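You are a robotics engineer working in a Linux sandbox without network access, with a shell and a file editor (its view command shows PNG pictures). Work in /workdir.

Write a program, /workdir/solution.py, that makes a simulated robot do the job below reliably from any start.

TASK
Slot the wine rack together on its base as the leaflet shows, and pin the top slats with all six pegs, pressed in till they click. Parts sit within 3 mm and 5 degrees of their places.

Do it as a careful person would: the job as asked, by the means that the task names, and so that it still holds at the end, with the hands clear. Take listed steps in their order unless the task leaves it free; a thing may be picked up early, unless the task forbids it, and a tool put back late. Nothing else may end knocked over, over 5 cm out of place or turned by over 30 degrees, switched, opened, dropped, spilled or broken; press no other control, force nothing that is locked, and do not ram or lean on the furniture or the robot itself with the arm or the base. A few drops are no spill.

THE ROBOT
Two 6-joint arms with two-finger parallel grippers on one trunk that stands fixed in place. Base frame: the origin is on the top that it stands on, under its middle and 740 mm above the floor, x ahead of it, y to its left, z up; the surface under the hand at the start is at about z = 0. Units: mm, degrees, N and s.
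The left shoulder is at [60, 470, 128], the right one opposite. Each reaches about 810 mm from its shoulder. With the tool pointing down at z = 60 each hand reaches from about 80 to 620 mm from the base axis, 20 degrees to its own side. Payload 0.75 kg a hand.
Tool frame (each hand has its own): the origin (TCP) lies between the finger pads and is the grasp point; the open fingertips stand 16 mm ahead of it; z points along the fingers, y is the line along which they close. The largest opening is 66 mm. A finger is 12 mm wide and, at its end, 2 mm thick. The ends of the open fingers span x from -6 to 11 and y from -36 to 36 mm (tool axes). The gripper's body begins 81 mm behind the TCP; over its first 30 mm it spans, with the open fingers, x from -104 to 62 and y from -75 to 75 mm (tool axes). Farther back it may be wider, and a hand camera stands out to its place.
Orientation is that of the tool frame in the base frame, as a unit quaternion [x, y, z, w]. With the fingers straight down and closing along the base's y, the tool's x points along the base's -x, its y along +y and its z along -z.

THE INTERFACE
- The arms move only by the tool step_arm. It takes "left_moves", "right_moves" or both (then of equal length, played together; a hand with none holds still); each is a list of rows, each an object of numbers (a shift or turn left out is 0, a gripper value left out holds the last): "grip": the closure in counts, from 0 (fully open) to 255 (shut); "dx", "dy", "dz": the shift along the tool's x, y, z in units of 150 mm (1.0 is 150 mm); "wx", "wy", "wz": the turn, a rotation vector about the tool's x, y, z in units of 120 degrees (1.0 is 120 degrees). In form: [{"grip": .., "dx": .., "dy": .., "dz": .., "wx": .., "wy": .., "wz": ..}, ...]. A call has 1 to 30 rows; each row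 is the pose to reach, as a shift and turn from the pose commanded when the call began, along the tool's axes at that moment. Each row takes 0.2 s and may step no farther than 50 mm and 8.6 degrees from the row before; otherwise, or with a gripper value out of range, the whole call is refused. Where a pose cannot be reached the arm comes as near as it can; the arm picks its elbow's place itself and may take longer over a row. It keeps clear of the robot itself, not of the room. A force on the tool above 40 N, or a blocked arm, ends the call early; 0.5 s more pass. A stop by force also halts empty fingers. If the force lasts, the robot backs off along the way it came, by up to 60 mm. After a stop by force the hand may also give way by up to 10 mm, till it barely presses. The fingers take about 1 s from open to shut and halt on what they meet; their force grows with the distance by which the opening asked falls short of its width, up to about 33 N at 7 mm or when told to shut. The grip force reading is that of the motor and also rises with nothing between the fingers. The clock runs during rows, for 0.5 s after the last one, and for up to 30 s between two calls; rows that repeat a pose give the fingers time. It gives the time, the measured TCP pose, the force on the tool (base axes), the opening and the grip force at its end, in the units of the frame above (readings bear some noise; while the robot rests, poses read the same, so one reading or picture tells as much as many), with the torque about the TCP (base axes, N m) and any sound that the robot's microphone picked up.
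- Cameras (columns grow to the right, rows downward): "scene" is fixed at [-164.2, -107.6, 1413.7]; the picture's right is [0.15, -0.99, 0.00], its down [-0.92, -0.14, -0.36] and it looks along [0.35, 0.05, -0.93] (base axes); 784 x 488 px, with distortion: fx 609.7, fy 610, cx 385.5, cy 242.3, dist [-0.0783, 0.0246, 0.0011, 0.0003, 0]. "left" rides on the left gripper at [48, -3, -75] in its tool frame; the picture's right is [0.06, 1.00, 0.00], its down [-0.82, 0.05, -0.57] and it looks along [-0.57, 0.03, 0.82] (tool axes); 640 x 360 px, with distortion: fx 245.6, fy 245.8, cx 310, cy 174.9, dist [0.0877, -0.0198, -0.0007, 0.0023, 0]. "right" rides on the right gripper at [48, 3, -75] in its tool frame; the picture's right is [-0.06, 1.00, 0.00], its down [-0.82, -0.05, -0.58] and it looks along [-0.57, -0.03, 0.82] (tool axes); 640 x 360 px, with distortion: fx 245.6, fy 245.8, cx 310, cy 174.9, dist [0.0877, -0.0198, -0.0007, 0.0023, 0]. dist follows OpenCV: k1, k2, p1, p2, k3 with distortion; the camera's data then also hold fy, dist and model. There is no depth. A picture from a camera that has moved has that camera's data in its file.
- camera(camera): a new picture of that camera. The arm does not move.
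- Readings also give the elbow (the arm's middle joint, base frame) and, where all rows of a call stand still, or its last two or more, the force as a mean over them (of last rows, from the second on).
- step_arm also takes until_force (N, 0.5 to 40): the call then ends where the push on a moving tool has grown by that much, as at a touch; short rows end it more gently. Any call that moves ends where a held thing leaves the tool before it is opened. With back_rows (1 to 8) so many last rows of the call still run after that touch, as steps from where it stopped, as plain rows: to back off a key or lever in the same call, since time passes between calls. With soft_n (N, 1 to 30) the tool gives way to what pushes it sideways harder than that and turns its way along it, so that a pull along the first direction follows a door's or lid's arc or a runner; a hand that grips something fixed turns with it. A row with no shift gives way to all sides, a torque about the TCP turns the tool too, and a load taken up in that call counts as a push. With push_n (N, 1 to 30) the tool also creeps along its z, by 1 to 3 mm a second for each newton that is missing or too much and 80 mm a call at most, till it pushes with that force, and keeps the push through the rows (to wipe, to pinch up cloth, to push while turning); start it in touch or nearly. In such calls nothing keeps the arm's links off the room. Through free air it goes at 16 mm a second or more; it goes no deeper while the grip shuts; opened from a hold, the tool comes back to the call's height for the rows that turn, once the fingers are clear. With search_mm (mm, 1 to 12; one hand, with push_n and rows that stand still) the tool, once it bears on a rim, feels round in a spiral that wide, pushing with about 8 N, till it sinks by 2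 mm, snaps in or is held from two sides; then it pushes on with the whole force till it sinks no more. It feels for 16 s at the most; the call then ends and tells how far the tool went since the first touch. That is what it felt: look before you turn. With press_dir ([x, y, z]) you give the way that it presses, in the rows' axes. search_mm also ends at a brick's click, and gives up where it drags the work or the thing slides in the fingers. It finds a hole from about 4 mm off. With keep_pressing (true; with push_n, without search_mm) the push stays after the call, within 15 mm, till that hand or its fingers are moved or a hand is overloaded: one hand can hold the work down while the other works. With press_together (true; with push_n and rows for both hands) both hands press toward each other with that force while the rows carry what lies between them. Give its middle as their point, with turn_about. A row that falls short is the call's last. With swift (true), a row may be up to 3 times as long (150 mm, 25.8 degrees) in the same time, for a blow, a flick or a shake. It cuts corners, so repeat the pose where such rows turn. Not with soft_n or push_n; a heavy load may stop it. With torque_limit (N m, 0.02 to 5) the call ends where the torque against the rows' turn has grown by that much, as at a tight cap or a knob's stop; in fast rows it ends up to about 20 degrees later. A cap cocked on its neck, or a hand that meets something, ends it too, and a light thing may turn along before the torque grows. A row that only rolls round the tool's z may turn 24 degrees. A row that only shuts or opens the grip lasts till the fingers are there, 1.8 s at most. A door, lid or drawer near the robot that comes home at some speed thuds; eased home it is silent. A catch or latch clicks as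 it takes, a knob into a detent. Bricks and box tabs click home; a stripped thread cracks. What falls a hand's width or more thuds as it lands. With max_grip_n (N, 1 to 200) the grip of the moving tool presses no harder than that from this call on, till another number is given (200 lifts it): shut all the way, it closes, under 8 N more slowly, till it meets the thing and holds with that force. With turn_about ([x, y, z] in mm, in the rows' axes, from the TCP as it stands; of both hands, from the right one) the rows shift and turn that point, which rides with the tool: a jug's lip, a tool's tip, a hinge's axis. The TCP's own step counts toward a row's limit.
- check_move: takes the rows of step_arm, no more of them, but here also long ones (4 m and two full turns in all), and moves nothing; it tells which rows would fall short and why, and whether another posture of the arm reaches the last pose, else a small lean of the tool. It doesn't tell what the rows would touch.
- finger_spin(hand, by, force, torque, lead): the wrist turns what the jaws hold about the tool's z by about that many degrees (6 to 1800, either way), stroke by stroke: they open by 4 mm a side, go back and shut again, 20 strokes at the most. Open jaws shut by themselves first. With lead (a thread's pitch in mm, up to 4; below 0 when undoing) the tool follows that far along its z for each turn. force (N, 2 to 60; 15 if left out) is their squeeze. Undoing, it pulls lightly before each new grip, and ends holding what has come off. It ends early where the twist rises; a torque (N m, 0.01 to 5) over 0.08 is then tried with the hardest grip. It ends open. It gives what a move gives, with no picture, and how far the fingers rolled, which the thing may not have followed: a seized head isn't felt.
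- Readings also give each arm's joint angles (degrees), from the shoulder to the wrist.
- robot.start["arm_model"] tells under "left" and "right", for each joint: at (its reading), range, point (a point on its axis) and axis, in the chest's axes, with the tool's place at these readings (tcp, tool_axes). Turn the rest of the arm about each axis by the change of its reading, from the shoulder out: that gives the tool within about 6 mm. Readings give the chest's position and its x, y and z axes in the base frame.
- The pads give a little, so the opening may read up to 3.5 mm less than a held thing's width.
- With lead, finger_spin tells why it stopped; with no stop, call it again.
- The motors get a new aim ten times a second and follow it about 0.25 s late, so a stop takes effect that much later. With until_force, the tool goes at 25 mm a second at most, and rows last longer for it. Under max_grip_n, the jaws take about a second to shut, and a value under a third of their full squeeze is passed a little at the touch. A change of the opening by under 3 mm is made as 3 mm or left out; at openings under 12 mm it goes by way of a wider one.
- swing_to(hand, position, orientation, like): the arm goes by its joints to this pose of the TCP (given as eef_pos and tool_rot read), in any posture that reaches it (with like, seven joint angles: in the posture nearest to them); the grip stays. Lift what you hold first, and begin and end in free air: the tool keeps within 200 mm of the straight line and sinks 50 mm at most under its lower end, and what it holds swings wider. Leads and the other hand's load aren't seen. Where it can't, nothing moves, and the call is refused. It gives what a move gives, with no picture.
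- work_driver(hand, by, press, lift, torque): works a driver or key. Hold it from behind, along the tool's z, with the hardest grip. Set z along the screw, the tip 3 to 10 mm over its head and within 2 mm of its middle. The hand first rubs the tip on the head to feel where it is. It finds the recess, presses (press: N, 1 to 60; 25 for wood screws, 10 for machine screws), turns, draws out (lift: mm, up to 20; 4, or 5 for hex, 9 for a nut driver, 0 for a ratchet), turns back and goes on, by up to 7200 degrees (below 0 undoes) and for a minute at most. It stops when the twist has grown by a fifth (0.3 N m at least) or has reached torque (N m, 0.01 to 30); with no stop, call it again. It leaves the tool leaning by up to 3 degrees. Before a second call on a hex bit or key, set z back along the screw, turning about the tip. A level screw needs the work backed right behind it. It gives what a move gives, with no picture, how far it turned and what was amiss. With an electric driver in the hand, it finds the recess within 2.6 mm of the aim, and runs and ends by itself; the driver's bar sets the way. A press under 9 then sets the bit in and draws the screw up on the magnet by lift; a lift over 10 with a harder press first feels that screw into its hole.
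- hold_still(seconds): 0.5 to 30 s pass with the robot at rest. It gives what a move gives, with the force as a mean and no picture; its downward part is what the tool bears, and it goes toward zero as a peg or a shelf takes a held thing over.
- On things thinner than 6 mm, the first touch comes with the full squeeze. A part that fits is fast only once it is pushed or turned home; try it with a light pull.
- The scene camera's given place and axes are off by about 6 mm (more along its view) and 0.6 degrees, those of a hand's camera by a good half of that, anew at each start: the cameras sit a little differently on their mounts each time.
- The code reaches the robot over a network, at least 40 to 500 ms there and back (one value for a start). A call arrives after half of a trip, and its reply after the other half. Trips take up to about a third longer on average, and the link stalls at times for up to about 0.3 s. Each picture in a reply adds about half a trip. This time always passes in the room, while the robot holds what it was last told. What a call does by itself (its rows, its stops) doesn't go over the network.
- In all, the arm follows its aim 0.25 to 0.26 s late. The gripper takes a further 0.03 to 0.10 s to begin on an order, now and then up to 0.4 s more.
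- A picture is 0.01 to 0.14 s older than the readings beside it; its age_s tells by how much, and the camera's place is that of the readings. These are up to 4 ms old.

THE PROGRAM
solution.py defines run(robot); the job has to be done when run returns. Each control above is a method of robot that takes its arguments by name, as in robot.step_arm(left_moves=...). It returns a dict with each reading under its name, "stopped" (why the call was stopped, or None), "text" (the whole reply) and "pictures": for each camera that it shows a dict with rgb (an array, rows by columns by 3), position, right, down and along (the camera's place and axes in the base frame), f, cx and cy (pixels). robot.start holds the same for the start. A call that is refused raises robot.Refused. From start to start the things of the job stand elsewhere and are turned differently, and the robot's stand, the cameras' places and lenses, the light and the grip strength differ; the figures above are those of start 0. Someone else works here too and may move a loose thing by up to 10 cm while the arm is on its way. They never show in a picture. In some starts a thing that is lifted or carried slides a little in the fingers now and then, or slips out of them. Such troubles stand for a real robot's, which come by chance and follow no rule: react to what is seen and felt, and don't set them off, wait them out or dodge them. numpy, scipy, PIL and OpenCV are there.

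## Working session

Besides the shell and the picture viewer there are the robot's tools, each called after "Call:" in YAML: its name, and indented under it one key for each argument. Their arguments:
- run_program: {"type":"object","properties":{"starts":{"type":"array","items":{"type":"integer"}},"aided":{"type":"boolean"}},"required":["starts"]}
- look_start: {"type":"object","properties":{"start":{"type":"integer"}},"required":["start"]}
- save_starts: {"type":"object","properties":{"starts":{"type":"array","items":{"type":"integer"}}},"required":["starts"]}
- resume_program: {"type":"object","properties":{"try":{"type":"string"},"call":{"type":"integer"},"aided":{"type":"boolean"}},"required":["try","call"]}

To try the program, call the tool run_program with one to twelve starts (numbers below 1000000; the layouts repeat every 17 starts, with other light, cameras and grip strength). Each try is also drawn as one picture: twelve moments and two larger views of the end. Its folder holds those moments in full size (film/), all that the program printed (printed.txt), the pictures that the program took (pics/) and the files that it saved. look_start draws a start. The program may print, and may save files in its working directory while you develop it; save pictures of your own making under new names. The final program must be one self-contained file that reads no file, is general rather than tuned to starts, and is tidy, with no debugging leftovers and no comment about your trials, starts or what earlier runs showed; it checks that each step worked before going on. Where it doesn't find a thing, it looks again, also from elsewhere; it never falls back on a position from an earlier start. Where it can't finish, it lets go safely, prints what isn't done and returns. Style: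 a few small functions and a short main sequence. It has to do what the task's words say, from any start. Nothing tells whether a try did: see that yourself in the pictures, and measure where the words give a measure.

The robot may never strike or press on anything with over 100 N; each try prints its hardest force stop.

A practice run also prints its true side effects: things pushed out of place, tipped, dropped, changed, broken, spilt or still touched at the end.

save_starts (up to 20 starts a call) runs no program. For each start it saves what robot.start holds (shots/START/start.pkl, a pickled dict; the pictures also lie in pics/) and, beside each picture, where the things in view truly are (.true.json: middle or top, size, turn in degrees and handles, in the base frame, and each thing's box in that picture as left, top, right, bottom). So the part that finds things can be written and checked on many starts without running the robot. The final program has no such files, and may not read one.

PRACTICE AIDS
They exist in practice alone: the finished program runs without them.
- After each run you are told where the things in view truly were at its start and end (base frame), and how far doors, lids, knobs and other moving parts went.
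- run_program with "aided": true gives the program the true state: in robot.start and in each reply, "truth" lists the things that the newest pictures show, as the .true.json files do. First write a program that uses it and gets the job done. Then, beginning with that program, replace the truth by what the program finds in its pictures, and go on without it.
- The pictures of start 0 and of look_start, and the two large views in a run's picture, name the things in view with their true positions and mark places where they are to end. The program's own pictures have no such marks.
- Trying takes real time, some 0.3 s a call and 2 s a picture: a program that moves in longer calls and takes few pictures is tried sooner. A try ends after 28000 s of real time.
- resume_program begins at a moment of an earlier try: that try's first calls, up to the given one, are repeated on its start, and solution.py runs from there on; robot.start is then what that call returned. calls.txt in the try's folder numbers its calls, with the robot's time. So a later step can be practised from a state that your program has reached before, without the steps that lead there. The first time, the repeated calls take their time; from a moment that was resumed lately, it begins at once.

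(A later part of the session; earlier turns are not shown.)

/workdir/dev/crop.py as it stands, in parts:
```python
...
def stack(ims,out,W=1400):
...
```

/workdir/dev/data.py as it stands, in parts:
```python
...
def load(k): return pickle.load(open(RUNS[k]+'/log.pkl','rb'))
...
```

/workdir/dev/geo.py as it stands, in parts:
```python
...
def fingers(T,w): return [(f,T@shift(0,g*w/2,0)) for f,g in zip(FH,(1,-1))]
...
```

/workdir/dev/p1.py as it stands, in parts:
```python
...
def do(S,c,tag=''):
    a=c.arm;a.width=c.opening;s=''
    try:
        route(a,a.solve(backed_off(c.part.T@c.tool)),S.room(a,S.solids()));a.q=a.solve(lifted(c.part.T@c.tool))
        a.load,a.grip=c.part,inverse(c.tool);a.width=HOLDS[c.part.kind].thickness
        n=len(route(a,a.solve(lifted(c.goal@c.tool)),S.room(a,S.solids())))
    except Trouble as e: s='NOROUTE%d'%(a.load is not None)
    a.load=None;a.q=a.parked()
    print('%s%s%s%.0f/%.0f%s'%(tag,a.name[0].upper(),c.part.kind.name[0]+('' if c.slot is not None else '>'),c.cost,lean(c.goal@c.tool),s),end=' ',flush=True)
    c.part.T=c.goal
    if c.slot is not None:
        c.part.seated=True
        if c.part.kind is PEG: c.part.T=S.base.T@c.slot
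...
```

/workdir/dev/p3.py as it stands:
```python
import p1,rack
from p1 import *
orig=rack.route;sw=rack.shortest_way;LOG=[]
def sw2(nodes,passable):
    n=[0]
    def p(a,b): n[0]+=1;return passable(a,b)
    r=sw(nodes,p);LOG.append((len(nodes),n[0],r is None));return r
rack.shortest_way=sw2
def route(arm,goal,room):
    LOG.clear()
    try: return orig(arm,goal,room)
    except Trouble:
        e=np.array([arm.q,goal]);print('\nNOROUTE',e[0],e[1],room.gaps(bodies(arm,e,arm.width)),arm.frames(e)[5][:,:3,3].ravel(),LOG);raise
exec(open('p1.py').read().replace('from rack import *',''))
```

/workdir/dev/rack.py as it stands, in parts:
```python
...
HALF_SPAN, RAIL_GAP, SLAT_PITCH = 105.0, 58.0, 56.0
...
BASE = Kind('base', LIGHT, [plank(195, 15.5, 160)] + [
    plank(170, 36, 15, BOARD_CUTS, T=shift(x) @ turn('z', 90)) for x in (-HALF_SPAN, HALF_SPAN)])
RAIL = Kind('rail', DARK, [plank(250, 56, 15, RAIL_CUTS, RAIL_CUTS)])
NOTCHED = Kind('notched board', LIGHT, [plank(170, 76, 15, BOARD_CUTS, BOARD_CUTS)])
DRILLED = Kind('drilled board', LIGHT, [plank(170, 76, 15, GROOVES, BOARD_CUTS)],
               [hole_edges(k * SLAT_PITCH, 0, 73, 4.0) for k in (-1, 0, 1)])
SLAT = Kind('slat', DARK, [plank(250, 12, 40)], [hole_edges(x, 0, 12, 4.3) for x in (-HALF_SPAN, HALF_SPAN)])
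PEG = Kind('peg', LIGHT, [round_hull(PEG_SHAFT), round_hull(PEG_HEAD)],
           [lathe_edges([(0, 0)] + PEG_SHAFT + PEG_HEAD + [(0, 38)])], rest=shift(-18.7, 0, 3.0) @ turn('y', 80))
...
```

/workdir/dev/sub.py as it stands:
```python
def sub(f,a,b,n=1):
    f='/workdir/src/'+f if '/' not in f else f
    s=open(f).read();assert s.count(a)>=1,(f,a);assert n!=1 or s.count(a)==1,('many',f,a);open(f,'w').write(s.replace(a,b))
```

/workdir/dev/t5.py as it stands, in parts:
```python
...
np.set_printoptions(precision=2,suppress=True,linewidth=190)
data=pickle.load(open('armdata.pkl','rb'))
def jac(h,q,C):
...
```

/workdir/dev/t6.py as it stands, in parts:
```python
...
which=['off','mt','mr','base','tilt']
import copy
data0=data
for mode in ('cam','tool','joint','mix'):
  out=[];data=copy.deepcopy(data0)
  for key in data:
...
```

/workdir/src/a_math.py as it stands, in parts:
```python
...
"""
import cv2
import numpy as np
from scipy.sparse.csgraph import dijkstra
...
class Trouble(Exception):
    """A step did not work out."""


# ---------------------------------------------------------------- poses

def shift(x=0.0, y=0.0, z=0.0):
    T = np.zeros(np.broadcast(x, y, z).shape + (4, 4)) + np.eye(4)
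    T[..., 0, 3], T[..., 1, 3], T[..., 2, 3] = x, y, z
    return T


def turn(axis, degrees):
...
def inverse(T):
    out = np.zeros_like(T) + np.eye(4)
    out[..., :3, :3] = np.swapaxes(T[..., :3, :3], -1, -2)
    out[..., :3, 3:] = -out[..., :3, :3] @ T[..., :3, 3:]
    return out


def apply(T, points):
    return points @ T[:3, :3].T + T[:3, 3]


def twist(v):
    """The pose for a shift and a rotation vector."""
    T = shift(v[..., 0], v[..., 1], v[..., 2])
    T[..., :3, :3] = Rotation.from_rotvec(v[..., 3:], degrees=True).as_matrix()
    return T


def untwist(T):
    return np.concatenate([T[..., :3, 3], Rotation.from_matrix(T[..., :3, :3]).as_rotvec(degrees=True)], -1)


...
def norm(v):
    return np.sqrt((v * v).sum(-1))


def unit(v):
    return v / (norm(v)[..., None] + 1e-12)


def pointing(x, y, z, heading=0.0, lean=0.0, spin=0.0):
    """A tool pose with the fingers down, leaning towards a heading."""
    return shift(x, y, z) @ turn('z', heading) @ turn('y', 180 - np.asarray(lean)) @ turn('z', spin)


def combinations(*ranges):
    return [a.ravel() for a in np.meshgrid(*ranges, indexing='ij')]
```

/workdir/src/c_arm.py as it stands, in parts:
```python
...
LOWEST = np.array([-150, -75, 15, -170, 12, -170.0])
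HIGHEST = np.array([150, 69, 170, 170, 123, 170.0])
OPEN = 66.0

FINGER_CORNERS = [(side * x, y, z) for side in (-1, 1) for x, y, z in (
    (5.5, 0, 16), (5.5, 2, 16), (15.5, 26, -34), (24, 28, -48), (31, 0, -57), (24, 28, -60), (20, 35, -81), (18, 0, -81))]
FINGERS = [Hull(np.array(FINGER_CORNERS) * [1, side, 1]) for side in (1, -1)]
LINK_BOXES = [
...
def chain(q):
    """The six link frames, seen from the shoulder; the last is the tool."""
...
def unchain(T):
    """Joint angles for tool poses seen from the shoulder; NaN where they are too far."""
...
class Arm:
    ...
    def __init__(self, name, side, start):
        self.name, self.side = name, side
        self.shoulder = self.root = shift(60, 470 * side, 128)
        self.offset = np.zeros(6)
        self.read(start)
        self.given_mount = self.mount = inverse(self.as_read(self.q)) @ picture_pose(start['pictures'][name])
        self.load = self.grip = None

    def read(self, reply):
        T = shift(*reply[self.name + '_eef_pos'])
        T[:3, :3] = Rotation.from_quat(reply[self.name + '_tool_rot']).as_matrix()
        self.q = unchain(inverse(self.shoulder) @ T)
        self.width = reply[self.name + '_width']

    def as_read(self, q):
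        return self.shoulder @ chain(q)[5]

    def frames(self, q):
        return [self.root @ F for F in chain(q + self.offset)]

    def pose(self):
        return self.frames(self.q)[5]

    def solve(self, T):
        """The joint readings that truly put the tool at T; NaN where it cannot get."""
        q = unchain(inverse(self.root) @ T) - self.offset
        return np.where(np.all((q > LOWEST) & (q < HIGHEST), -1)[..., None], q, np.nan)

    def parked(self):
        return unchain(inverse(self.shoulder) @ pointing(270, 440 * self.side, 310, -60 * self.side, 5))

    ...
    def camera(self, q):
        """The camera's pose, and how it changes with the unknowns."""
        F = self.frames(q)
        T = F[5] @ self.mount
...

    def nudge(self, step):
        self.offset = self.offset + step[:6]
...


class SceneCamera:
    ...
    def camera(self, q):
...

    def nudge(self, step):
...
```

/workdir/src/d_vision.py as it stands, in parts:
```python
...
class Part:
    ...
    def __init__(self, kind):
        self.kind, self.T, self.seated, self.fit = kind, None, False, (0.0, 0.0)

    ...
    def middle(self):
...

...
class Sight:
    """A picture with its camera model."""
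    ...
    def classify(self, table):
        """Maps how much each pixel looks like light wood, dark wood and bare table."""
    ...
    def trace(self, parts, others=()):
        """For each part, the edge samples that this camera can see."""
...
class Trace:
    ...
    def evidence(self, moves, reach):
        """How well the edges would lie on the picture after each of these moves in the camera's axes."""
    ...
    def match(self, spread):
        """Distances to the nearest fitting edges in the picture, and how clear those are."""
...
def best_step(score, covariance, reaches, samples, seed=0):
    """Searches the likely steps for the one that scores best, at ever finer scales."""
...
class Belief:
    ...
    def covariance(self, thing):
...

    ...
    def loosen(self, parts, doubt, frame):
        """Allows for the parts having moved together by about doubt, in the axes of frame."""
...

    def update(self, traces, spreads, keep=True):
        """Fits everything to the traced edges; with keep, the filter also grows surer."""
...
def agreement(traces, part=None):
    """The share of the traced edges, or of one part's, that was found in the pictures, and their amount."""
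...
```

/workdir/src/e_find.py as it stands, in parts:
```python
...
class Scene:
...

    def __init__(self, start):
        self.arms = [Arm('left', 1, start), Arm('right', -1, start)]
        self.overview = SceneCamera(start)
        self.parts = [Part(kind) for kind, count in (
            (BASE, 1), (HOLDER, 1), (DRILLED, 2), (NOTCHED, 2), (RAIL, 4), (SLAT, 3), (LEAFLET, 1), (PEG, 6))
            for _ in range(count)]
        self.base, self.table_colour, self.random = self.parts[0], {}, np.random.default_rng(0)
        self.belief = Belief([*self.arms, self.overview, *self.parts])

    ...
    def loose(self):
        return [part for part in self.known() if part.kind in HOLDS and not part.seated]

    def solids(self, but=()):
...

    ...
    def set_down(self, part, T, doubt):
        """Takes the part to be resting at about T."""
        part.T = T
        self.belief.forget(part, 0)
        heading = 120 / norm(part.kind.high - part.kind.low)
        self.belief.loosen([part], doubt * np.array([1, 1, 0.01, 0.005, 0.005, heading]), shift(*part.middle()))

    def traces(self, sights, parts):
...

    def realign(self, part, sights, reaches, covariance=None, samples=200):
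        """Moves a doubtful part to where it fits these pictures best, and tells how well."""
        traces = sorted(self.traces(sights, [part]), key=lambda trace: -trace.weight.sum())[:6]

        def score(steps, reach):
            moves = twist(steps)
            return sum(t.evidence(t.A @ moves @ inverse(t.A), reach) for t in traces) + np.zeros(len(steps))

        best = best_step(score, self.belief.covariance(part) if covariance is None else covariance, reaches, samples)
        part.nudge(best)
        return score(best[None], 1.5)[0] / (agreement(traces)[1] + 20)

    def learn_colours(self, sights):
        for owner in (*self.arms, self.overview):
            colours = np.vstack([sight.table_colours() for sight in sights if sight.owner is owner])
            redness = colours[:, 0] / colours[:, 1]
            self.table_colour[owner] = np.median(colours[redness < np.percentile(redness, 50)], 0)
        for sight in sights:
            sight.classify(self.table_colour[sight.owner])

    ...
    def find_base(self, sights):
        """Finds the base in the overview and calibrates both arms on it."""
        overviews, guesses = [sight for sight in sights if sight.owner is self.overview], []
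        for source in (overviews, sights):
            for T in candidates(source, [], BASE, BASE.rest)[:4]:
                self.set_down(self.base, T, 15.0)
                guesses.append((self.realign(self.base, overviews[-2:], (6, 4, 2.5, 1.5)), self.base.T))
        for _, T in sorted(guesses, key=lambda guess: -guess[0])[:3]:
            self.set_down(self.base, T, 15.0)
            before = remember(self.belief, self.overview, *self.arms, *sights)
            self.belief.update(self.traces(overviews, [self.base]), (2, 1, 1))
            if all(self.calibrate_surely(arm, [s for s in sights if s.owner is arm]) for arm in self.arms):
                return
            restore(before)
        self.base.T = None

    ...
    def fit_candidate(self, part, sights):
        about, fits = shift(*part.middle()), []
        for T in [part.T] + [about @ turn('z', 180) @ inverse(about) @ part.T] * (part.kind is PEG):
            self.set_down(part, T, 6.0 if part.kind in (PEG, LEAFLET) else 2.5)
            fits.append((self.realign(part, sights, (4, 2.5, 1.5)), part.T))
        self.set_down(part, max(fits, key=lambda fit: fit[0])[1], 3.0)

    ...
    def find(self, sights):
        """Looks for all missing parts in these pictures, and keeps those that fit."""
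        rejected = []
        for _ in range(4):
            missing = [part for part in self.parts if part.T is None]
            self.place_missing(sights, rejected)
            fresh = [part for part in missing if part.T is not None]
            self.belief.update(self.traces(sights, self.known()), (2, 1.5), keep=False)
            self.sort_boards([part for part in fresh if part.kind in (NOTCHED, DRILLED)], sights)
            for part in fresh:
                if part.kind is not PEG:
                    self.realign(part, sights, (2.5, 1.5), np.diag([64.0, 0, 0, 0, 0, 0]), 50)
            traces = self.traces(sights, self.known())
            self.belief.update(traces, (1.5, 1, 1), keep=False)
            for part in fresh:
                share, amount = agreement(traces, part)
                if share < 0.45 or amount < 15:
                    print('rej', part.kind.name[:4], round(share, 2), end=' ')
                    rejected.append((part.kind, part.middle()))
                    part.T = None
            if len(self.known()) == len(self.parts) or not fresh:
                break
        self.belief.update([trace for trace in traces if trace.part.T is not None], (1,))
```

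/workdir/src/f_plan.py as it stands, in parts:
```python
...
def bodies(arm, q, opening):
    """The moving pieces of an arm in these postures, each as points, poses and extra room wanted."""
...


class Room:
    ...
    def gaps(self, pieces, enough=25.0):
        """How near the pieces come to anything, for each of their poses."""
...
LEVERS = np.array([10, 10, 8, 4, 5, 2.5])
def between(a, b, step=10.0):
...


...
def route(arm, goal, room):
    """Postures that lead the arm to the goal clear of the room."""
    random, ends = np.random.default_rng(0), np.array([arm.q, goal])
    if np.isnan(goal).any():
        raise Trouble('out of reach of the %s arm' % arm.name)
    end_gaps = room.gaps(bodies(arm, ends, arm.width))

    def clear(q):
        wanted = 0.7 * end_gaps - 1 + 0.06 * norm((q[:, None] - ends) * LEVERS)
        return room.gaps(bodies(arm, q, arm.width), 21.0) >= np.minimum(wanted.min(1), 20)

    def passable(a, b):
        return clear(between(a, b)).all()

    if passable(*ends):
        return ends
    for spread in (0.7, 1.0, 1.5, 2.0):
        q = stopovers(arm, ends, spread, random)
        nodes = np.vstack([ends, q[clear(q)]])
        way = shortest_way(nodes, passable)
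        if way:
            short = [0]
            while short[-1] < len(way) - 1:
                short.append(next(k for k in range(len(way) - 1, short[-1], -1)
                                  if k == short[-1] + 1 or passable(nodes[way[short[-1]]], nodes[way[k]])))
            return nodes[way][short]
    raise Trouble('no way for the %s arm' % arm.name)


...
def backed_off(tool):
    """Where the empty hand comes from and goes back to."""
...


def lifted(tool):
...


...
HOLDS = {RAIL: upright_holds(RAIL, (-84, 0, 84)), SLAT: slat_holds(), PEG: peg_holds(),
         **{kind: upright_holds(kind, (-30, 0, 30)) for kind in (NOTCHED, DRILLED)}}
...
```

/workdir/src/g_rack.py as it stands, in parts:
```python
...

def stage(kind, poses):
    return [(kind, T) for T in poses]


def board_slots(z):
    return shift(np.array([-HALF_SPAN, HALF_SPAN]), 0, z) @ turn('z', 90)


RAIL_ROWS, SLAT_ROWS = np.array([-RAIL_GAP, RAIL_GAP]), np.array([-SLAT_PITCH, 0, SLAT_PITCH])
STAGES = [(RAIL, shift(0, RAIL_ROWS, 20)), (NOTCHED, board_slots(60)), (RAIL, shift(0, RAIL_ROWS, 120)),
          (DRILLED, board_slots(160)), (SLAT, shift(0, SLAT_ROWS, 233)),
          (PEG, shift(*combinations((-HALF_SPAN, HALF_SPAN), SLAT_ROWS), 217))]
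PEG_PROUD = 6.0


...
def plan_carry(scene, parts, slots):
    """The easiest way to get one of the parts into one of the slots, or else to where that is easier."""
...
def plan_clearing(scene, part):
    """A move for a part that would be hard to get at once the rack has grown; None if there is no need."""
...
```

```bash
cd /workdir/dev; python3 - <<'E'
from sub import sub
f='c_arm.py'
sub(f,"OPEN = 66.0\n","""OPEN = 66.0
# A joint comes to rest SAG beyond its command, and friction holds it back by STICK.
SAG = np.array([0, 1.05, 0.3, 0, 0.08, 0])
STICK = np.array([0.14, 0.85, 0.5, 0.15, 0.22, 0.13])
""")
sub(f,"        self.load = self.grip = None\n","        self.command, self.bias, self.strain = self.q, np.zeros(6), np.zeros(6)\n        self.load = self.grip = None\n")
sub(f,'''    def parked(self):''','''    def commands_for(self, postures):
        """The joint commands that make the arm pass through these postures in spite of sag and friction."""
        strains = []
        for step in np.diff(np.vstack([self.q, postures]), axis=0):
            self.strain = np.clip(self.strain + step / 0.03, -1, 1)
            strains.append(self.strain)
        return postures - SAG - self.bias + STICK * np.array(strains)

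    def parked(self):''')
f='d_vision.py'
sub(f,"self.kind, self.T, self.seated, self.fit = kind, None, False, (0.0, 0.0)","self.kind, self.T, self.slot, self.home = kind, None, None, False")
f='e_find.py'
sub(f,"if part.kind in HOLDS and not part.seated]","if part.kind in HOLDS and not part.home]\n\n    def rack(self):\n        return [self.base] + [part for part in self.known() if part.slot is not None]")
s=open('../src/'+f).read();old=s[s.index('    def realign'):s.index('    def learn_colours')]
sub(f,old,'''    def realign(self, parts, sights, reaches, covariance=None, samples=200):
        """Moves doubtful parts together to where they fit these pictures best, and tells how well."""
        traces = sorted(self.traces(sights, parts), key=lambda trace: -trace.weight.sum())[:4 + 2 * len(parts)]
        frame = parts[0].T
        views = [inverse(trace.sight.T) @ frame for trace in traces]

        def score(steps, reach):
            moves = twist(steps)
            return sum(t.evidence(A @ moves @ inverse(A), reach) for t, A in zip(traces, views)) + np.zeros(len(steps))

        best = best_step(score, self.belief.covariance(parts[0]) if covariance is None else covariance, reaches, samples)
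        for part in parts:
            part.T = frame @ twist(best) @ inverse(frame) @ part.T
        return score(best[None], 1.5)[0] / (agreement(traces)[1] + 20)

''')
sub(f,"self.realign(self.base,","self.realign([self.base],")
sub(f,"self.realign(part, sights, (4","self.realign([part], sights, (4")
sub(f,"self.realign(part, sights, (2.5","self.realign([part], sights, (2.5")
sub(f,"""        heading = 120 / norm(part.kind.high - part.kind.low)
        self.belief.loosen([part], doubt * np.array([1, 1, 0.01, 0.005, 0.005, heading]), shift(*part.middle()))
""","""        self.slide([part], doubt)

    def slide(self, parts, doubt):
        \"\"\"Allows for the parts having slid over the table together by about doubt.\"\"\"
        heading = 120 / norm(parts[0].kind.high - parts[0].kind.low)
        self.belief.loosen(parts, doubt * np.array([1, 1, 0.01, 0.005, 0.005, heading]), shift(*parts[0].middle()))
""")
sub(f,"                    print('rej', part.kind.name[:4], round(share, 2), end=' ')\n","")
s=open('../src/'+f).read().rstrip()+'''

    def follow(self, sights, doubtful=()):
        """Follows all parts in new pictures; those that are no longer where they were count as missing."""
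        for part in self.known(self.rack() + [arm.load for arm in self.arms]):
            self.slide([part], 0.15)
        self.slide(self.rack(), 0.3)
        for arm in self.arms:
            self.belief.P[arm_joints := self.belief.slots[arm][:6], arm_joints] += 0.01 ** 2
        for part in doubtful:
            self.realign([part], sights, (6, 4, 2.5, 1.5))
        traces = self.traces(sights, self.known())
        self.belief.update(traces, (2.5, 1.5, 1, 1))
        for part in self.astray(traces):
            self.chase(part, sights)
        return traces

    def astray(self, traces):
        fits = [(part, *agreement(traces, part)) for part in self.known()]
        return [part for part, share, amount in fits if share < 0.35 and amount > (12 if part.kind is PEG else 60)]

    def chase(self, part, sights):
        """Seeks a part near to where it was."""
        group = self.rack() if part is self.base else [part]
        if any(arm.load is part for arm in self.arms) or part.slot is not None:
            self.belief.loosen(group, np.array([4, 2, 4, 2, 6, 2]) * [1, 1, 1, *[1 + 2 * (part.kind is PEG)] * 3],
                               part.T @ shift(*part.kind.middle))
        else:
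            self.slide(group, 7.0)
        self.realign(group, sights, (10, 7, 5, 3, 2, 1.5), samples=300)
        traces = self.traces(sights, group)
        self.belief.update(traces, (2.5, 1.5, 1, 1))
        if part in self.astray(traces):
            part.T, part.slot, part.home = None, None, False


'''
open('../src/'+f,'w').write(s)
E
cat > ../src/h_robot.py <<'E'
# ---------------------------------------------------------------- moving and looking

def efforts(postures):
    """For each step of a path, the share of the longest row that it takes."""
    T = chain(postures)[5]
    steps = untwist(inverse(T[:-1]) @ T[1:])
    return np.maximum(norm(steps[:, :3]) / 49, norm(steps[:, 3:]) / 8.4)


def resample(values, marks, wanted):
    return np.array([np.interp(wanted, marks, column) for column in values.T]).T


def spread_rows(paths, pace):
    """Equally many postures along each path, closer together at both ends."""
    paths = [np.vstack([between(a, b, 4.0) for a, b in zip(path, path[1:])]) for path in paths]
    marks = [np.r_[0, np.cumsum(efforts(path) + 1e-6)] for path in paths]
    counts = np.arange(1, int(max(mark[-1] for mark in marks) / pace) + 4)
    progress = np.cumsum(np.minimum(np.minimum(counts, counts[::-1]), 3))
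    return [resample(path, mark, mark[-1] * progress / progress[-1]) for path, mark in zip(paths, marks)]


class Rig:
    """The robot, driven by the true geometry that the scene holds."""

    def __init__(self, robot):
        self.robot, self.scene, self.last_sight = robot, Scene(robot.start), {}
        self.arms = self.scene.arms

    def call(self, control, **arguments):
        try:
            reply = getattr(self.robot, control)(**arguments)
        except self.robot.Refused as refusal:
            raise Trouble(str(refusal))
        for arm in self.arms:
            arm.read(reply)
            if arm.load and arm.load.T is not None:
                arm.load.T = arm.pose() @ arm.grip
        return reply

    def swing(self, arm, command):
        """Goes to a posture by its joints; this also makes sure of what the arm is commanded to."""
        T = arm.as_read(command)
        self.call('swing_to', hand=arm.name, position=T[:3, 3].tolist(),
                  orientation=Rotation.from_matrix(T[:3, :3]).as_quat().tolist())
        arm.command = command

    def play(self, commands, **limits):
        """Sends joint commands as rows; gives the last reply."""
        paths = {arm: np.vstack([arm.command, rows]) for arm, rows in commands.items()}
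        pieces = np.ceil(np.max([efforts(path) for path in paths.values()], 0) + 1e-6).astype(int)
        wanted = np.concatenate([k + np.arange(1, n + 1) / n for k, n in enumerate(pieces)])
        for chunk in np.array_split(wanted, 1 + len(wanted) // 25):
            moves = {}
            for arm, path in paths.items():
                rows = resample(path, np.arange(len(path)), chunk)
                steps = untwist(inverse(arm.as_read(arm.command)) @ arm.as_read(rows)) / np.repeat([150, 120], 3)
                moves[arm.name + '_moves'] = [dict(zip(('dx', 'dy', 'dz', 'wx', 'wy', 'wz'), s)) for s in steps.tolist()]
                arm.command = rows[-1]
            reply = self.call('step_arm', **moves, **limits)
            if reply['stopped']:
                for arm in paths:
                    arm.command = arm.q - SAG - arm.bias
                raise Trouble('stopped: %s' % reply['stopped'])
        return reply

    def glide(self, paths, pace=0.7, free=True):
        """Takes arms along paths of postures. What is left over in free air is made up for from then on."""
        rows = spread_rows([np.vstack([arm.q, path]) for arm, path in paths.items()], pace)
        reply = self.play({arm: arm.commands_for(postures) for arm, postures in zip(paths, rows)})
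        for arm, postures in zip(paths, rows):
            arm.bias = np.clip(arm.bias + free * (arm.q - postures[-1]), -2, 2)
        return reply

    def travel(self, arm, posture):
        scene = self.scene
        self.glide({arm: route(arm, posture, scene.room(arm, scene.solids(), scene.other(arm).q))[1:]})

    def park(self, arm):
        if np.abs(arm.q - arm.parked()).max() > 3:
            self.travel(arm, arm.parked())

    def straight(self, arm, T, pace=0.2, free=True):
        here = arm.pose()
        path = arm.solve(here @ twist(np.linspace(0, 1, 7)[1:, None] * untwist(inverse(here) @ T)))
        if np.isnan(path).any():
            raise Trouble('out of reach of the %s arm' % arm.name)
        return self.glide({arm: path}, pace, free)

    def settle(self, arm, T, within=0.6):
        """Brings the tool to T, as exactly as the joints allow."""
        for _ in range(4):
            if norm(untwist(inverse(T) @ arm.pose()) * [1, 1, 1, 1.5, 1.5, 1.5]) < within:
                break
            self.straight(arm, T)

    def open_to(self, arm, width):
        if abs(width - arm.width) > 1.5 or not width:
            counts = round(float(np.clip((OPEN - width) / 0.26, 0, 255))) if width else 255
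            self.call('step_arm', **{arm.name + '_moves': [{'grip': counts}]})

    def pictures(self, *owners):
        sights = []
        for owner in owners:
            picture = self.call_camera(owner.name)
            sights.append(Sight(owner, picture, self.arms))
            self.last_sight[owner] = sights[-1]
            if self.scene.table_colour:
                sights[-1].classify(self.scene.table_colour[owner])
        return sights

    def call_camera(self, name):
        return self.robot.camera(camera=name)['pictures'][name]

    def look(self, *owners, doubtful=()):
        """Brings the scene up to date with new pictures."""
        traces = self.scene.follow(self.pictures(*owners), doubtful)
        for arm in self.arms:
            if arm.load and arm.load.T is not None:
                arm.grip = inverse(arm.pose()) @ arm.load.T
        return traces

    def watch(self, arm, point, distance, part=None, keep_out=()):
        """Brings this arm's camera to where it has a good view of the point, or of the part there."""
        scene, other = self.scene, self.scene.other(arm)
        heading, lean, far, spin = combinations(np.arange(0, 360, 15.0), (25, 40, 52, 64, 76), (1, 1.25, 1.6), (0, 180))
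        eyes = pointing(*point, heading, lean, spin) @ shift(0, 0, -distance * far) @ turn('y', 18)
        q = arm.solve(eyes @ shift(*-arm.mount[:3, 3]))
        able = np.flatnonzero(np.minimum(q - LOWEST, HIGHEST - q).min(1) > 4)
        room = scene.room(arm, scene.solids() + list(keep_out) + (other.load.solids() if other.load else []), other.q)
        able = able[room.gaps(bodies(arm, q[able], OPEN), 30.0) >= 30]
        crossing = norm(np.cross(unit(eyes[:, :3, 3] - point), unit(other.camera(other.q)[0][:3, 3] - point)))
        worth = (0.4 + crossing) / far * np.sin(np.radians(lean)) ** 0.3 - norm((q - arm.q) * LEVERS) / 5000
        able = able[np.argsort(-worth[able])][:24]
        if part:
            worth[able] *= [self.view_of(part, arm, q[k]) * far[k] + 1 for k in able]
        self.open_to(arm, OPEN)
        for k in able[np.argsort(-worth[able])][:4]:
            try:
                return self.glide({arm: route(arm, q[k], room)[1:]})
            except NoWay:
                continue

    def view_of(self, part, arm, q):
        """How much of the part's edges the arm's camera would see from this posture."""
        sight = copy.copy(self.last_sight[arm])
        sight.q, sight.postures = q, [(a, q if a is arm else a.q) for a in self.arms]
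        sight.nudge(np.zeros(6))
        return agreement(self.scene.traces([sight], [part]))[1]


E
cat > ../src/i_job.py <<'E'
# ---------------------------------------------------------------- the steps of the job

# Places to look from, for the left arm: x, y, z, heading, lean and spin. The right arm mirrors them.
SURVEY = [(300, 260, 310, -40, 5, 0), (300, 210, 310, -50, 5, 0), (360, 290, 300, -90, 20, 0),
          (440, 230, 290, -10, 25, 0), (340, 340, 310, 0, 3, 0), (190, 250, 310, 0, -3, 0), (230, 220, 290, -140, 10, 0),
          (310, 420, 310, -90, 0, 0), (330, 450, 300, 70, 5, 0), (400, 300, 280, -25, 15, 172)]


def survey_posture(arm, place):
    return unchain(inverse(arm.shoulder) @ pointing(*np.multiply(place, [1, arm.side, 1, arm.side, 1, arm.side])))


def survey(rig):
    """Looks over the table from many sides, learns the arms' true geometry and finds the parts."""
    scene = rig.scene
    sights = rig.pictures(scene.overview, *rig.arms)
    for arm in rig.arms:
        rig.swing(arm, survey_posture(arm, SURVEY[0]))
    for k, place in enumerate(SURVEY[1:]):
        rig.glide({arm: survey_posture(arm, place) for arm in rig.arms})
        sights += rig.pictures(*rig.arms, *[scene.overview] * (k in (4, 7)))
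    rig.glide({arm: arm.parked() for arm in rig.arms})
    scene.learn_colours(sights)
    scene.find_base(sights)
    if scene.base.T is None:
        raise Trouble('the base was not found')
    scene.find(sights)


def find_missing(rig):
    """Looks for missing parts, from ever more sides."""
    scene, sights = rig.scene, []
    for point in [None, (350, 250), (350, -250), (520, -50), (170, 0), (250, 480), (300, -480)]:
        if len(scene.known()) == len(scene.parts):
            return
        for arm in rig.arms:
            rig.park(arm)
        if point:
            for arm in rig.arms:
                rig.watch(arm, np.r_[point, 20], 330)
        sights = sights[-9:] + rig.pictures(scene.overview, *rig.arms)
        scene.find(sights)


def holding(arm):
    thickness = HOLDS[arm.load.kind].thickness
    return arm.load.T is not None and (arm.width > 3 if arm.load.kind is PEG else -5 < arm.width - thickness < 2)


def check_hold(arm):
    if not holding(arm):
        raise Trouble('the %s is not in the hand' % arm.load.kind.name)


def fetch(rig, plan):
    """Takes the part and lifts it."""
    scene, arm, part = rig.scene, plan.arm, plan.part
    rig.park(scene.other(arm))
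    rig.open_to(arm, plan.opening)
    rig.travel(arm, arm.solve(backed_off(part.T @ plan.tool)))
    known, before = len(scene.known()), part.middle()
    scene.slide([part], 1.0)
    rig.look(arm, scene.overview)
    if len(scene.known()) < known or norm(part.middle() - before) > 8:
        raise Trouble('something has been moved')
    rig.settle(arm, backed_off(part.T @ plan.tool), 1.5)
    rig.straight(arm, shift(0, 0, 1) @ part.T @ plan.tool)
    rig.settle(arm, part.T @ plan.tool, 1.0)
    rig.open_to(arm, 0)
    arm.load, arm.grip, part.slot = part, inverse(arm.pose()) @ part.T, None
    arm.grip[1, 3] -= apply(arm.grip, inverse(plan.tool)[:3, 3] @ -inverse(plan.tool)[:3, :3])[1]
    check_hold(arm)
    rig.straight(arm, lifted(arm.pose()))
    check_hold(arm)


def look_at_load(rig, arm, *owners, doubt=1.0):
    """Measures how the part sits in the fingers."""
    turning = 4.0 if arm.load.kind is PEG else 1.0
    rig.scene.belief.loosen([arm.load], doubt * np.array([1.5, 0.6, 1.5, 0.5 * turning, 1.5 * turning, 0.5 * turning]),
                            arm.pose())
    rig.look(arm, *owners, doubtful=[arm.load] * (doubt > 0.5))
    check_hold(arm)


def let_go(rig, arm, opening):
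    rig.open_to(arm, opening)
    arm.load = None
    rig.straight(arm, backed_off(arm.pose()))


def put_down(rig, plan):
    """Sets the held part on the table."""
    scene, arm, part = rig.scene, plan.arm, plan.part
    rig.travel(arm, arm.solve(lifted(plan.goal @ inverse(arm.grip))))
    if part.kind is not PEG:
        look_at_load(rig, arm)
    check_hold(arm)
    tool = plan.goal @ inverse(arm.grip)
    rig.settle(arm, shift(0, 0, 6) @ tool, 1.0)
    rig.straight(arm, shift(0, 0, -0.7) @ tool, 0.06, free=False)
    let_go(rig, arm, plan.opening)
    scene.set_down(part, plan.goal, 4.0 if part.kind is PEG else 2.0)
    rig.look(arm, doubtful=[part])


def seat(rig, plan):
    """Lowers the held part into its slot while both cameras watch, and lets go once it is in."""
    scene, arm, part = rig.scene, plan.arm, plan.part
    other, in_slot = scene.other(arm), inverse(scene.base.T @ plan.slot) @ plan.goal
    entry = 25.0 if part.kind is PEG else 12.0

    def tool(height):
        return shift(0, 0, height) @ fitted_slot(scene, part.kind, plan.slot) @ in_slot @ inverse(arm.grip)

    rig.travel(arm, arm.solve(tool(30)))
    check_hold(arm)
    rig.watch(other, part.middle() - [0, 0, 20], 150 if part.kind is PEG else 240, part,
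              arm.solids(arm.solve(tool(0))) + arm.solids(arm.solve(backed_off(tool(0)))))
    for _ in range(3):
        look_at_load(rig, arm, other)
        rig.settle(arm, tool(entry + 2), 1.0)
        look_at_load(rig, arm, other, doubt=0.3)
        rig.settle(arm, tool(entry))
        rig.straight(arm, tool(-1.5), 0.06, free=False)
        look_at_load(rig, arm, other)
        if misfit(scene, part, plan.slot)[2] < 2 + 2 * PEG_PROUD * (part.kind is PEG):
            break
        rig.straight(arm, shift(0, 0, 20) @ arm.pose())
    else:
        raise Trouble('the %s does not go in' % part.kind.name)
    part.slot = plan.slot
    let_go(rig, arm, HOLDS[part.kind].thickness + 8)
    scene.belief.loosen([part], np.array([1, 1, 1.5, 1, 1, 0.5]), part.T)
    rig.look(arm, other)
    if part.T is None:
        raise Trouble('the %s is gone' % part.kind.name)
    part.home = bool(np.all(misfit(scene, part, plan.slot) < (3, 3, 2))) or part.kind is PEG


def recover(rig):
    """Gets both hands empty and into free air."""
    for arm in rig.arms:
        if arm.load and not holding(arm):
            arm.load.T, arm.load = None, None
        if arm.load:
            raise Trouble('still holding')


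def carry_out(rig, plan):
    try:
        fetch(rig, plan)
        (put_down if plan.slot is None else seat)(rig, plan)
    except Trouble as trouble:
        print('Trying again:', trouble)
        recover(rig)
    find_missing(rig)


def clear_the_way(rig):
    """Moves the parts that the growing rack would hide."""
    for part in rig.scene.loose():
        plan = part.T is not None and plan_clearing(rig.scene, part)
        if plan:
            carry_out(rig, plan)


def fill(rig, kind, slots):
    """Puts a part of this kind into each of the slots."""
    scene = rig.scene
    for _ in range(3 * len(slots) + 4):
        free = [slot for slot in slots if not any(part.home and part.slot is slot for part in scene.parts)]
        parts = [part for part in scene.loose() if part.kind is kind]
        plan = free and parts and plan_carry(scene, parts, free)
        if not plan:
            break
        carry_out(rig, plan)
    if free:
        raise Trouble('%d of the places for a %s could not be filled' % (len(free), kind.name))


def run(robot):
    rig = Rig(robot)
    try:
        survey(rig)
        find_missing(rig)
        for kind, slots in STAGES:
            if kind is not PEG:
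                clear_the_way(rig)
            fill(rig, kind, slots)
    except Trouble as trouble:
        print('Not done:', trouble)
    for arm in rig.arms:
        rig.park(arm)
E
python3 - <<'E'
from sub import sub
sub('a_math.py',"import cv2\n","import copy\n\nimport cv2\n")
sub('a_math.py','''    """A step did not work out."""
''','''    """A step did not work out."""


class NoWay(Trouble):
    """An arm cannot get to where it is wanted."""
''')
sub('f_plan.py',"raise Trouble('out of reach","raise NoWay('out of reach")
sub('f_plan.py',"raise Trouble('no way","raise NoWay('no way")
sub('h_robot.py',"raise Trouble('out of reach","raise NoWay('out of reach")
f='g_rack.py'
s=open('../src/'+f).read();old=s[s.index('def stage'):s.index('def board_slots')]
sub(f,old,'')
sub(f,'''STAGES = [(RAIL, shift(0, RAIL_ROWS, 20)), (NOTCHED, board_slots(60)), (RAIL, shift(0, RAIL_ROWS, 120)),
          (DRILLED, board_slots(160)), (SLAT, shift(0, SLAT_ROWS, 233)),
          (PEG, shift(*combinations((-HALF_SPAN, HALF_SPAN), SLAT_ROWS), 217))]
PEG_PROUD = 6.0
''','''STAGES = [(kind, list(slots)) for kind, slots in (
    (RAIL, shift(0, RAIL_ROWS, 20)), (NOTCHED, board_slots(60)), (RAIL, shift(0, RAIL_ROWS, 120)),
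    (DRILLED, board_slots(160)), (SLAT, shift(0, SLAT_ROWS, 233)),
    (PEG, shift(*combinations((-HALF_SPAN, HALF_SPAN), SLAT_ROWS), 217)))]
PEG_PROUD = 6.0


def joints(xs, ys, z):
    return np.stack(combinations(xs, ys, [z]), 1)


# Where each kind of part bears on what lies under it, and where it bears the next ones.
ENDS = (-HALF_SPAN, HALF_SPAN)
FEET = {RAIL: joints(ENDS, 0, 8), NOTCHED: joints(RAIL_ROWS, 0, 8), DRILLED: joints(RAIL_ROWS, 0, 8),
        SLAT: joints(ENDS, 0, 0), PEG: joints(0, 0, 28)}
SEATS = {BASE: joints(ENDS, RAIL_ROWS, 28), RAIL: joints(ENDS, 0, 48), NOTCHED: joints(RAIL_ROWS, 0, 68),
         DRILLED: joints(SLAT_ROWS, 0, 73), SLAT: joints(ENDS, 0, 12)}


def fitted_slot(scene, kind, slot):
    """The pose of a slot, going by where the parts under it truly are."""
    T = scene.base.T @ slot
    seats = np.vstack([apply(part.T, SEATS[part.kind]) for part in scene.rack() if part.kind in SEATS])
    seats = apply(inverse(T), seats)
    off = np.array([min(seats - foot, key=norm) for foot in FEET[kind]])
    off *= norm(off)[:, None] < 5
    skew = (off[-1, 1] - off[0, 1]) / (np.ptp(FEET[kind][:, 0]) + 1e-9)
    return T @ shift(*off.mean(0)) @ turn('z', np.degrees(skew))


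def misfit(scene, part, slot):
    """How far the part's feet are from their seats, along the slot's axes."""
    feet = apply(inverse(fitted_slot(scene, part.kind, slot)) @ part.T, FEET[part.kind])
    return np.abs(feet[np.argsort(feet[:, 0])] - FEET[part.kind]).max(0)
''')
sub('../dev/p1.py',"c.part.seated=True","c.part.home=True;c.part.slot=c.slot")
sub('i_job.py',"    arm.grip[1, 3] -= apply(arm.grip, inverse(plan.tool)[:3, 3] @ -inverse(plan.tool)[:3, :3])[1]\n","    arm.grip[1, 3] -= apply(arm.grip, plan.tool[:3, 3])[1]\n")
E
cat > footer.py <<'E'


import sys; sys.path.insert(0,'/workdir/dev')
import hooks
run=hooks.install(globals())
E
cat > hooks.py <<'E'
"""Development logging round the real program."""
import os,sys,time,pickle,json,traceback,copyreg
import numpy as np,cv2
np.set_printoptions(precision=1,suppress=True,linewidth=200)
def install(G):
    cfg=json.load(open('/workdir/dev/cfg.json'))
    st=dict(calls=0,clock=0,looks=0,rig=None);f=[None];data=[]
    def log(*a):
        if f[0] is None: f[0]=open('log.txt','a')
        print('[%d %.0fs]'%(st['calls'],st['clock']),*a,file=f[0],flush=True)
    G['log']=log;G['ST']=st
    Rig,Scene=G['Rig'],G['Scene'];inverse,untwist,agreement,apply=G['inverse'],G['untwist'],G['agreement'],G['apply']
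    def name(p): return '%s%d'%(p.kind.name[0],st['rig'].scene.parts.index(p))
    def wrap(owner,key,before=None,after=None):
        d=owner if isinstance(owner,dict) else None
        orig=d[key] if d else getattr(owner,key)
        def w(*a,**k):
            m=before(*a,**k) if before else None
            r=orig(*a,**k)
            if after: after(r,m,*a,**k)
            return r
        if d: d[key]=w
        else: setattr(owner,key,w)
    class Proxy:
        def __init__(s,robot): s.r=robot;s.start=robot.start;s.Refused=robot.Refused
        def __getattr__(s,n):
            def w(**k):
                try: r=getattr(s.r,n)(**k)
                except s.Refused as e: log('REFUSED',n,e);raise
                st['calls']+=1
                if 'clock' in r: st['clock']=r['clock']
                if r.get('stopped'): log('STOP',r['stopped'],r['text'][:400])
                extra=[l for l in r.get('text','').split('\n') if any(w in l.lower() for w in ('click','thud','sound','short','crack','heard'))]
                if extra: log('TEXT',extra)
                if r.get('truth'): st['truth']=r['truth']
                return r
            return w
    def after_call(r,m,rig,control,**k):
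        data.append(dict(n=st['calls'],control=control,moved=[a for a in k if 'moves' in a],arms=[dict(q=a.q,c=a.command,strain=a.strain,bias=a.bias,w=a.width,load=a.load and a.load.kind.name,F=r[a.name+'_force'],M=r[a.name+'_torque']) for a in rig.arms]))
    wrap(Rig,'call',None,after_call)
    def after_straight(r,m,rig,arm,T,pace=.2,free=True):
        P=arm.pose();log('  straight',arm.name[0],'d',T[:3,3]-m[:3,3],'err',P[:3,3]-T[:3,3],untwist(inverse(T)@P)[3:],'F',np.array(r[arm.name+'_force']),'' if free else 'CONTACT')
    wrap(Rig,'straight',lambda rig,arm,*a,**k:arm.pose(),after_straight)
    wrap(Rig,'travel',None,lambda r,m,rig,arm,q:log('  travel',arm.name[0],arm.pose()[:3,3],'err',arm.pose()[:3,3]-arm.frames(q)[5][:3,3]))
    wrap(Rig,'open_to',None,lambda r,m,rig,arm,w:log('  grip',arm.name[0],w,'->',arm.width))
    def draw(s,traces):
        im=np.clip(s.image,0,255).astype(np.uint8)[...,::-1];im=cv2.resize(im,None,fx=2,fy=2,interpolation=cv2.INTER_CUBIC)
        for t in traces:
            if t.sight is s:
                t.place();e,c=t.match(1)
                for u,a,b in zip(t.at,e,c): cv2.circle(im,tuple(np.round(u*2+.5).astype(int)),1,(0,255,0) if abs(a)<1 and b>.15 else (255,0,0),-1)
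        return im
    def before_look(rig,*o,**k): return {p:p.T for p in rig.scene.known()},[a.grip for a in rig.arms]
    def after_look(tr,m,rig,*o,**k):
        S=rig.scene;out=[]
        for p,T in m[0].items():
            sh,am=agreement(tr,p)
            if p.T is None: out.append('%s LOST(%.2f/%d)'%(name(p),sh,am));continue
            d=p.middle()-apply(T,p.kind.middle)
            if np.abs(d).max()>.8 or (sh<.5 and am>25) or any(a.load is p for a in rig.arms): out.append('%s %s %.2f/%d'%(name(p),d,sh,am))
        for a,g in zip(rig.arms,m[1]):
            if a.load and a.load.T is not None: out.append('inhand %s'%untwist(a.grip@st['plan'].tool))
        p=st.get('plan')
        if p and p.slot is not None and p.part.T is not None:
            ft=apply(inverse(G['fitted_slot'](S,p.part.kind,p.slot))@p.part.T,G['FEET'][p.part.kind]);ft=ft[np.argsort(ft[:,0])]-G['FEET'][p.part.kind]
            if np.abs(ft).max()<50: out.append('feet %s'%ft.ravel())
        sights=list(dict.fromkeys(t.sight for t in tr))
        log('  look',' '.join('%s:%.2f'%(s.owner.name[0],agreement([t for t in tr if t.sight is s])[0]) for s in sights),'|',' ; '.join(out))
        os.makedirs('ov',exist_ok=True)
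        if cfg.get('overlays',True):
            for s in sights: cv2.imwrite('ov/%04d_%s.jpg'%(st['calls'],s.owner.name),draw(s,tr),[cv2.IMWRITE_JPEG_QUALITY,85])
    wrap(Rig,'look',before_look,after_look)
    wrap(Rig,'watch',None,lambda r,m,rig,arm,*a,**k:log('  watch',arm.name[0],arm.pose()[:3,3],'NONE' if r is None else ''))
    wrap(Scene,'chase',lambda S,p,s:log('  chase',name(p)))
    wrap(Scene,'find',lambda S,s:[p for p in S.parts if p.T is None],lambda r,m,S,s:log('find',' '.join('%s%s'%(name(p),'?' if p.T is None else p.middle()[:2].round().astype(int)) for p in m)))
    KINDS={k.name:k for k in G.values() if isinstance(k,G['Kind'])};SLOTS=[T for _,s in G['STAGES'] for T in s]
    def snapshot(rig):
        S=rig.scene;os.makedirs('snap',exist_ok=True)
        plain=lambda o:{k:v for k,v in vars(o).items() if isinstance(v,(np.ndarray,float,int,bool,str,type(None)))}
        pickle.dump(dict(parts=[dict(plain(p),kind=p.kind.name,slot=None if p.slot is None else [k for k,T in enumerate(SLOTS) if T is p.slot][0]) for p in S.parts],
            arms=[plain(a) for a in S.arms],overview=S.overview.T,P=S.belief.P,colours=[S.table_colour[o] for o in (*S.arms,S.overview)],start=st['start']),open('snap/%04d.pkl'%st['calls'],'wb'))
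    def reload(path,robot):
        d=pickle.load(open(path,'rb'));st['start']=robot.start=d['start'];rig=Rig(robot);S=rig.scene
        for p,v in zip(S.parts,d['parts']): vars(p).update(v,kind=KINDS[v['kind']],slot=None if v['slot'] is None else SLOTS[v['slot']])
        for a,v in zip(S.arms,d['arms']): vars(a).update(v)
        S.overview.T,S.belief.P=d['overview'],d['P'];S.table_colour=dict(zip((*S.arms,S.overview),d['colours']));st['calls']=int(path[-8:-4])
        return rig
    G['reload_snapshot']=reload
    def before_carry(rig,p):
        st['plan']=p;snapshot(rig)
        log('CARRY',p.arm.name,name(p.part),p.part.middle(),'->',apply(p.goal,p.part.kind.middle),'relay' if p.slot is None else 'slot','cost %.1f'%p.cost,'lean %.0f/%.0f'%tuple(np.degrees(np.arccos(-(T@p.tool)[2,2])) for T in (p.part.T,p.goal)),'at',p.tool[:3,3],'cpu %.0f'%time.process_time())
        if cfg.get('stop_at')==p.part.kind.name and p.slot is not None: raise KeyboardInterrupt
    def after_carry(r,m,rig,p):
        st['plan']=None;st['n']=st.get('n',0)+1
        if st['n']>=cfg.get('carries',999): snapshot(rig);raise KeyboardInterrupt
    wrap(G,'carry_out',before_carry,after_carry)
    def prn(*a,**k): log('PRINT',*a);print('[%d]'%st['calls'],*[str(x)[:110] for x in a])
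    G['print']=prn
    main=G['run']
    def run(robot):
        robot=Proxy(robot)
        if cfg.get('resume'):
            rig=reload(cfg['resume'],robot);G['Rig']=lambda r:rig;st['rig']=rig
            G['survey']=lambda rig:rig.pictures(*rig.arms)
        else:
            st['start']={k:v for k,v in robot.start.items() if k!='pictures'};st['start']['pictures']={c:{k:v for k,v in p.items() if k!='rgb'} for c,p in robot.start['pictures'].items()}
            wrap(Rig,'__init__',lambda rig,r:st.update(rig=rig))
        try:
            if cfg.get('script'): exec(open(cfg['script']).read(),dict(G,rig=st['rig'],robot=robot,snapshot=snapshot))
            else: main(robot)
        except KeyboardInterrupt: pass
        except Exception: log(traceback.format_exc());print(traceback.format_exc()[-500:])
        finally:
            pickle.dump(data,open('data.pkl','wb'));print('calls',st['calls'],'clock',st['clock'],'cpu %.0f'%time.process_time())
            if st['rig'] and st['rig'].scene.table_colour:
                S=st['rig'].scene;print('home',' '.join(name(p) for p in S.parts if p.home))
    return run
E
echo '{"carries":4}' > cfg.json; cd ..; python3 build.py dev/footer.py; python3 -c "import solution"
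```

```text
(no output)
```

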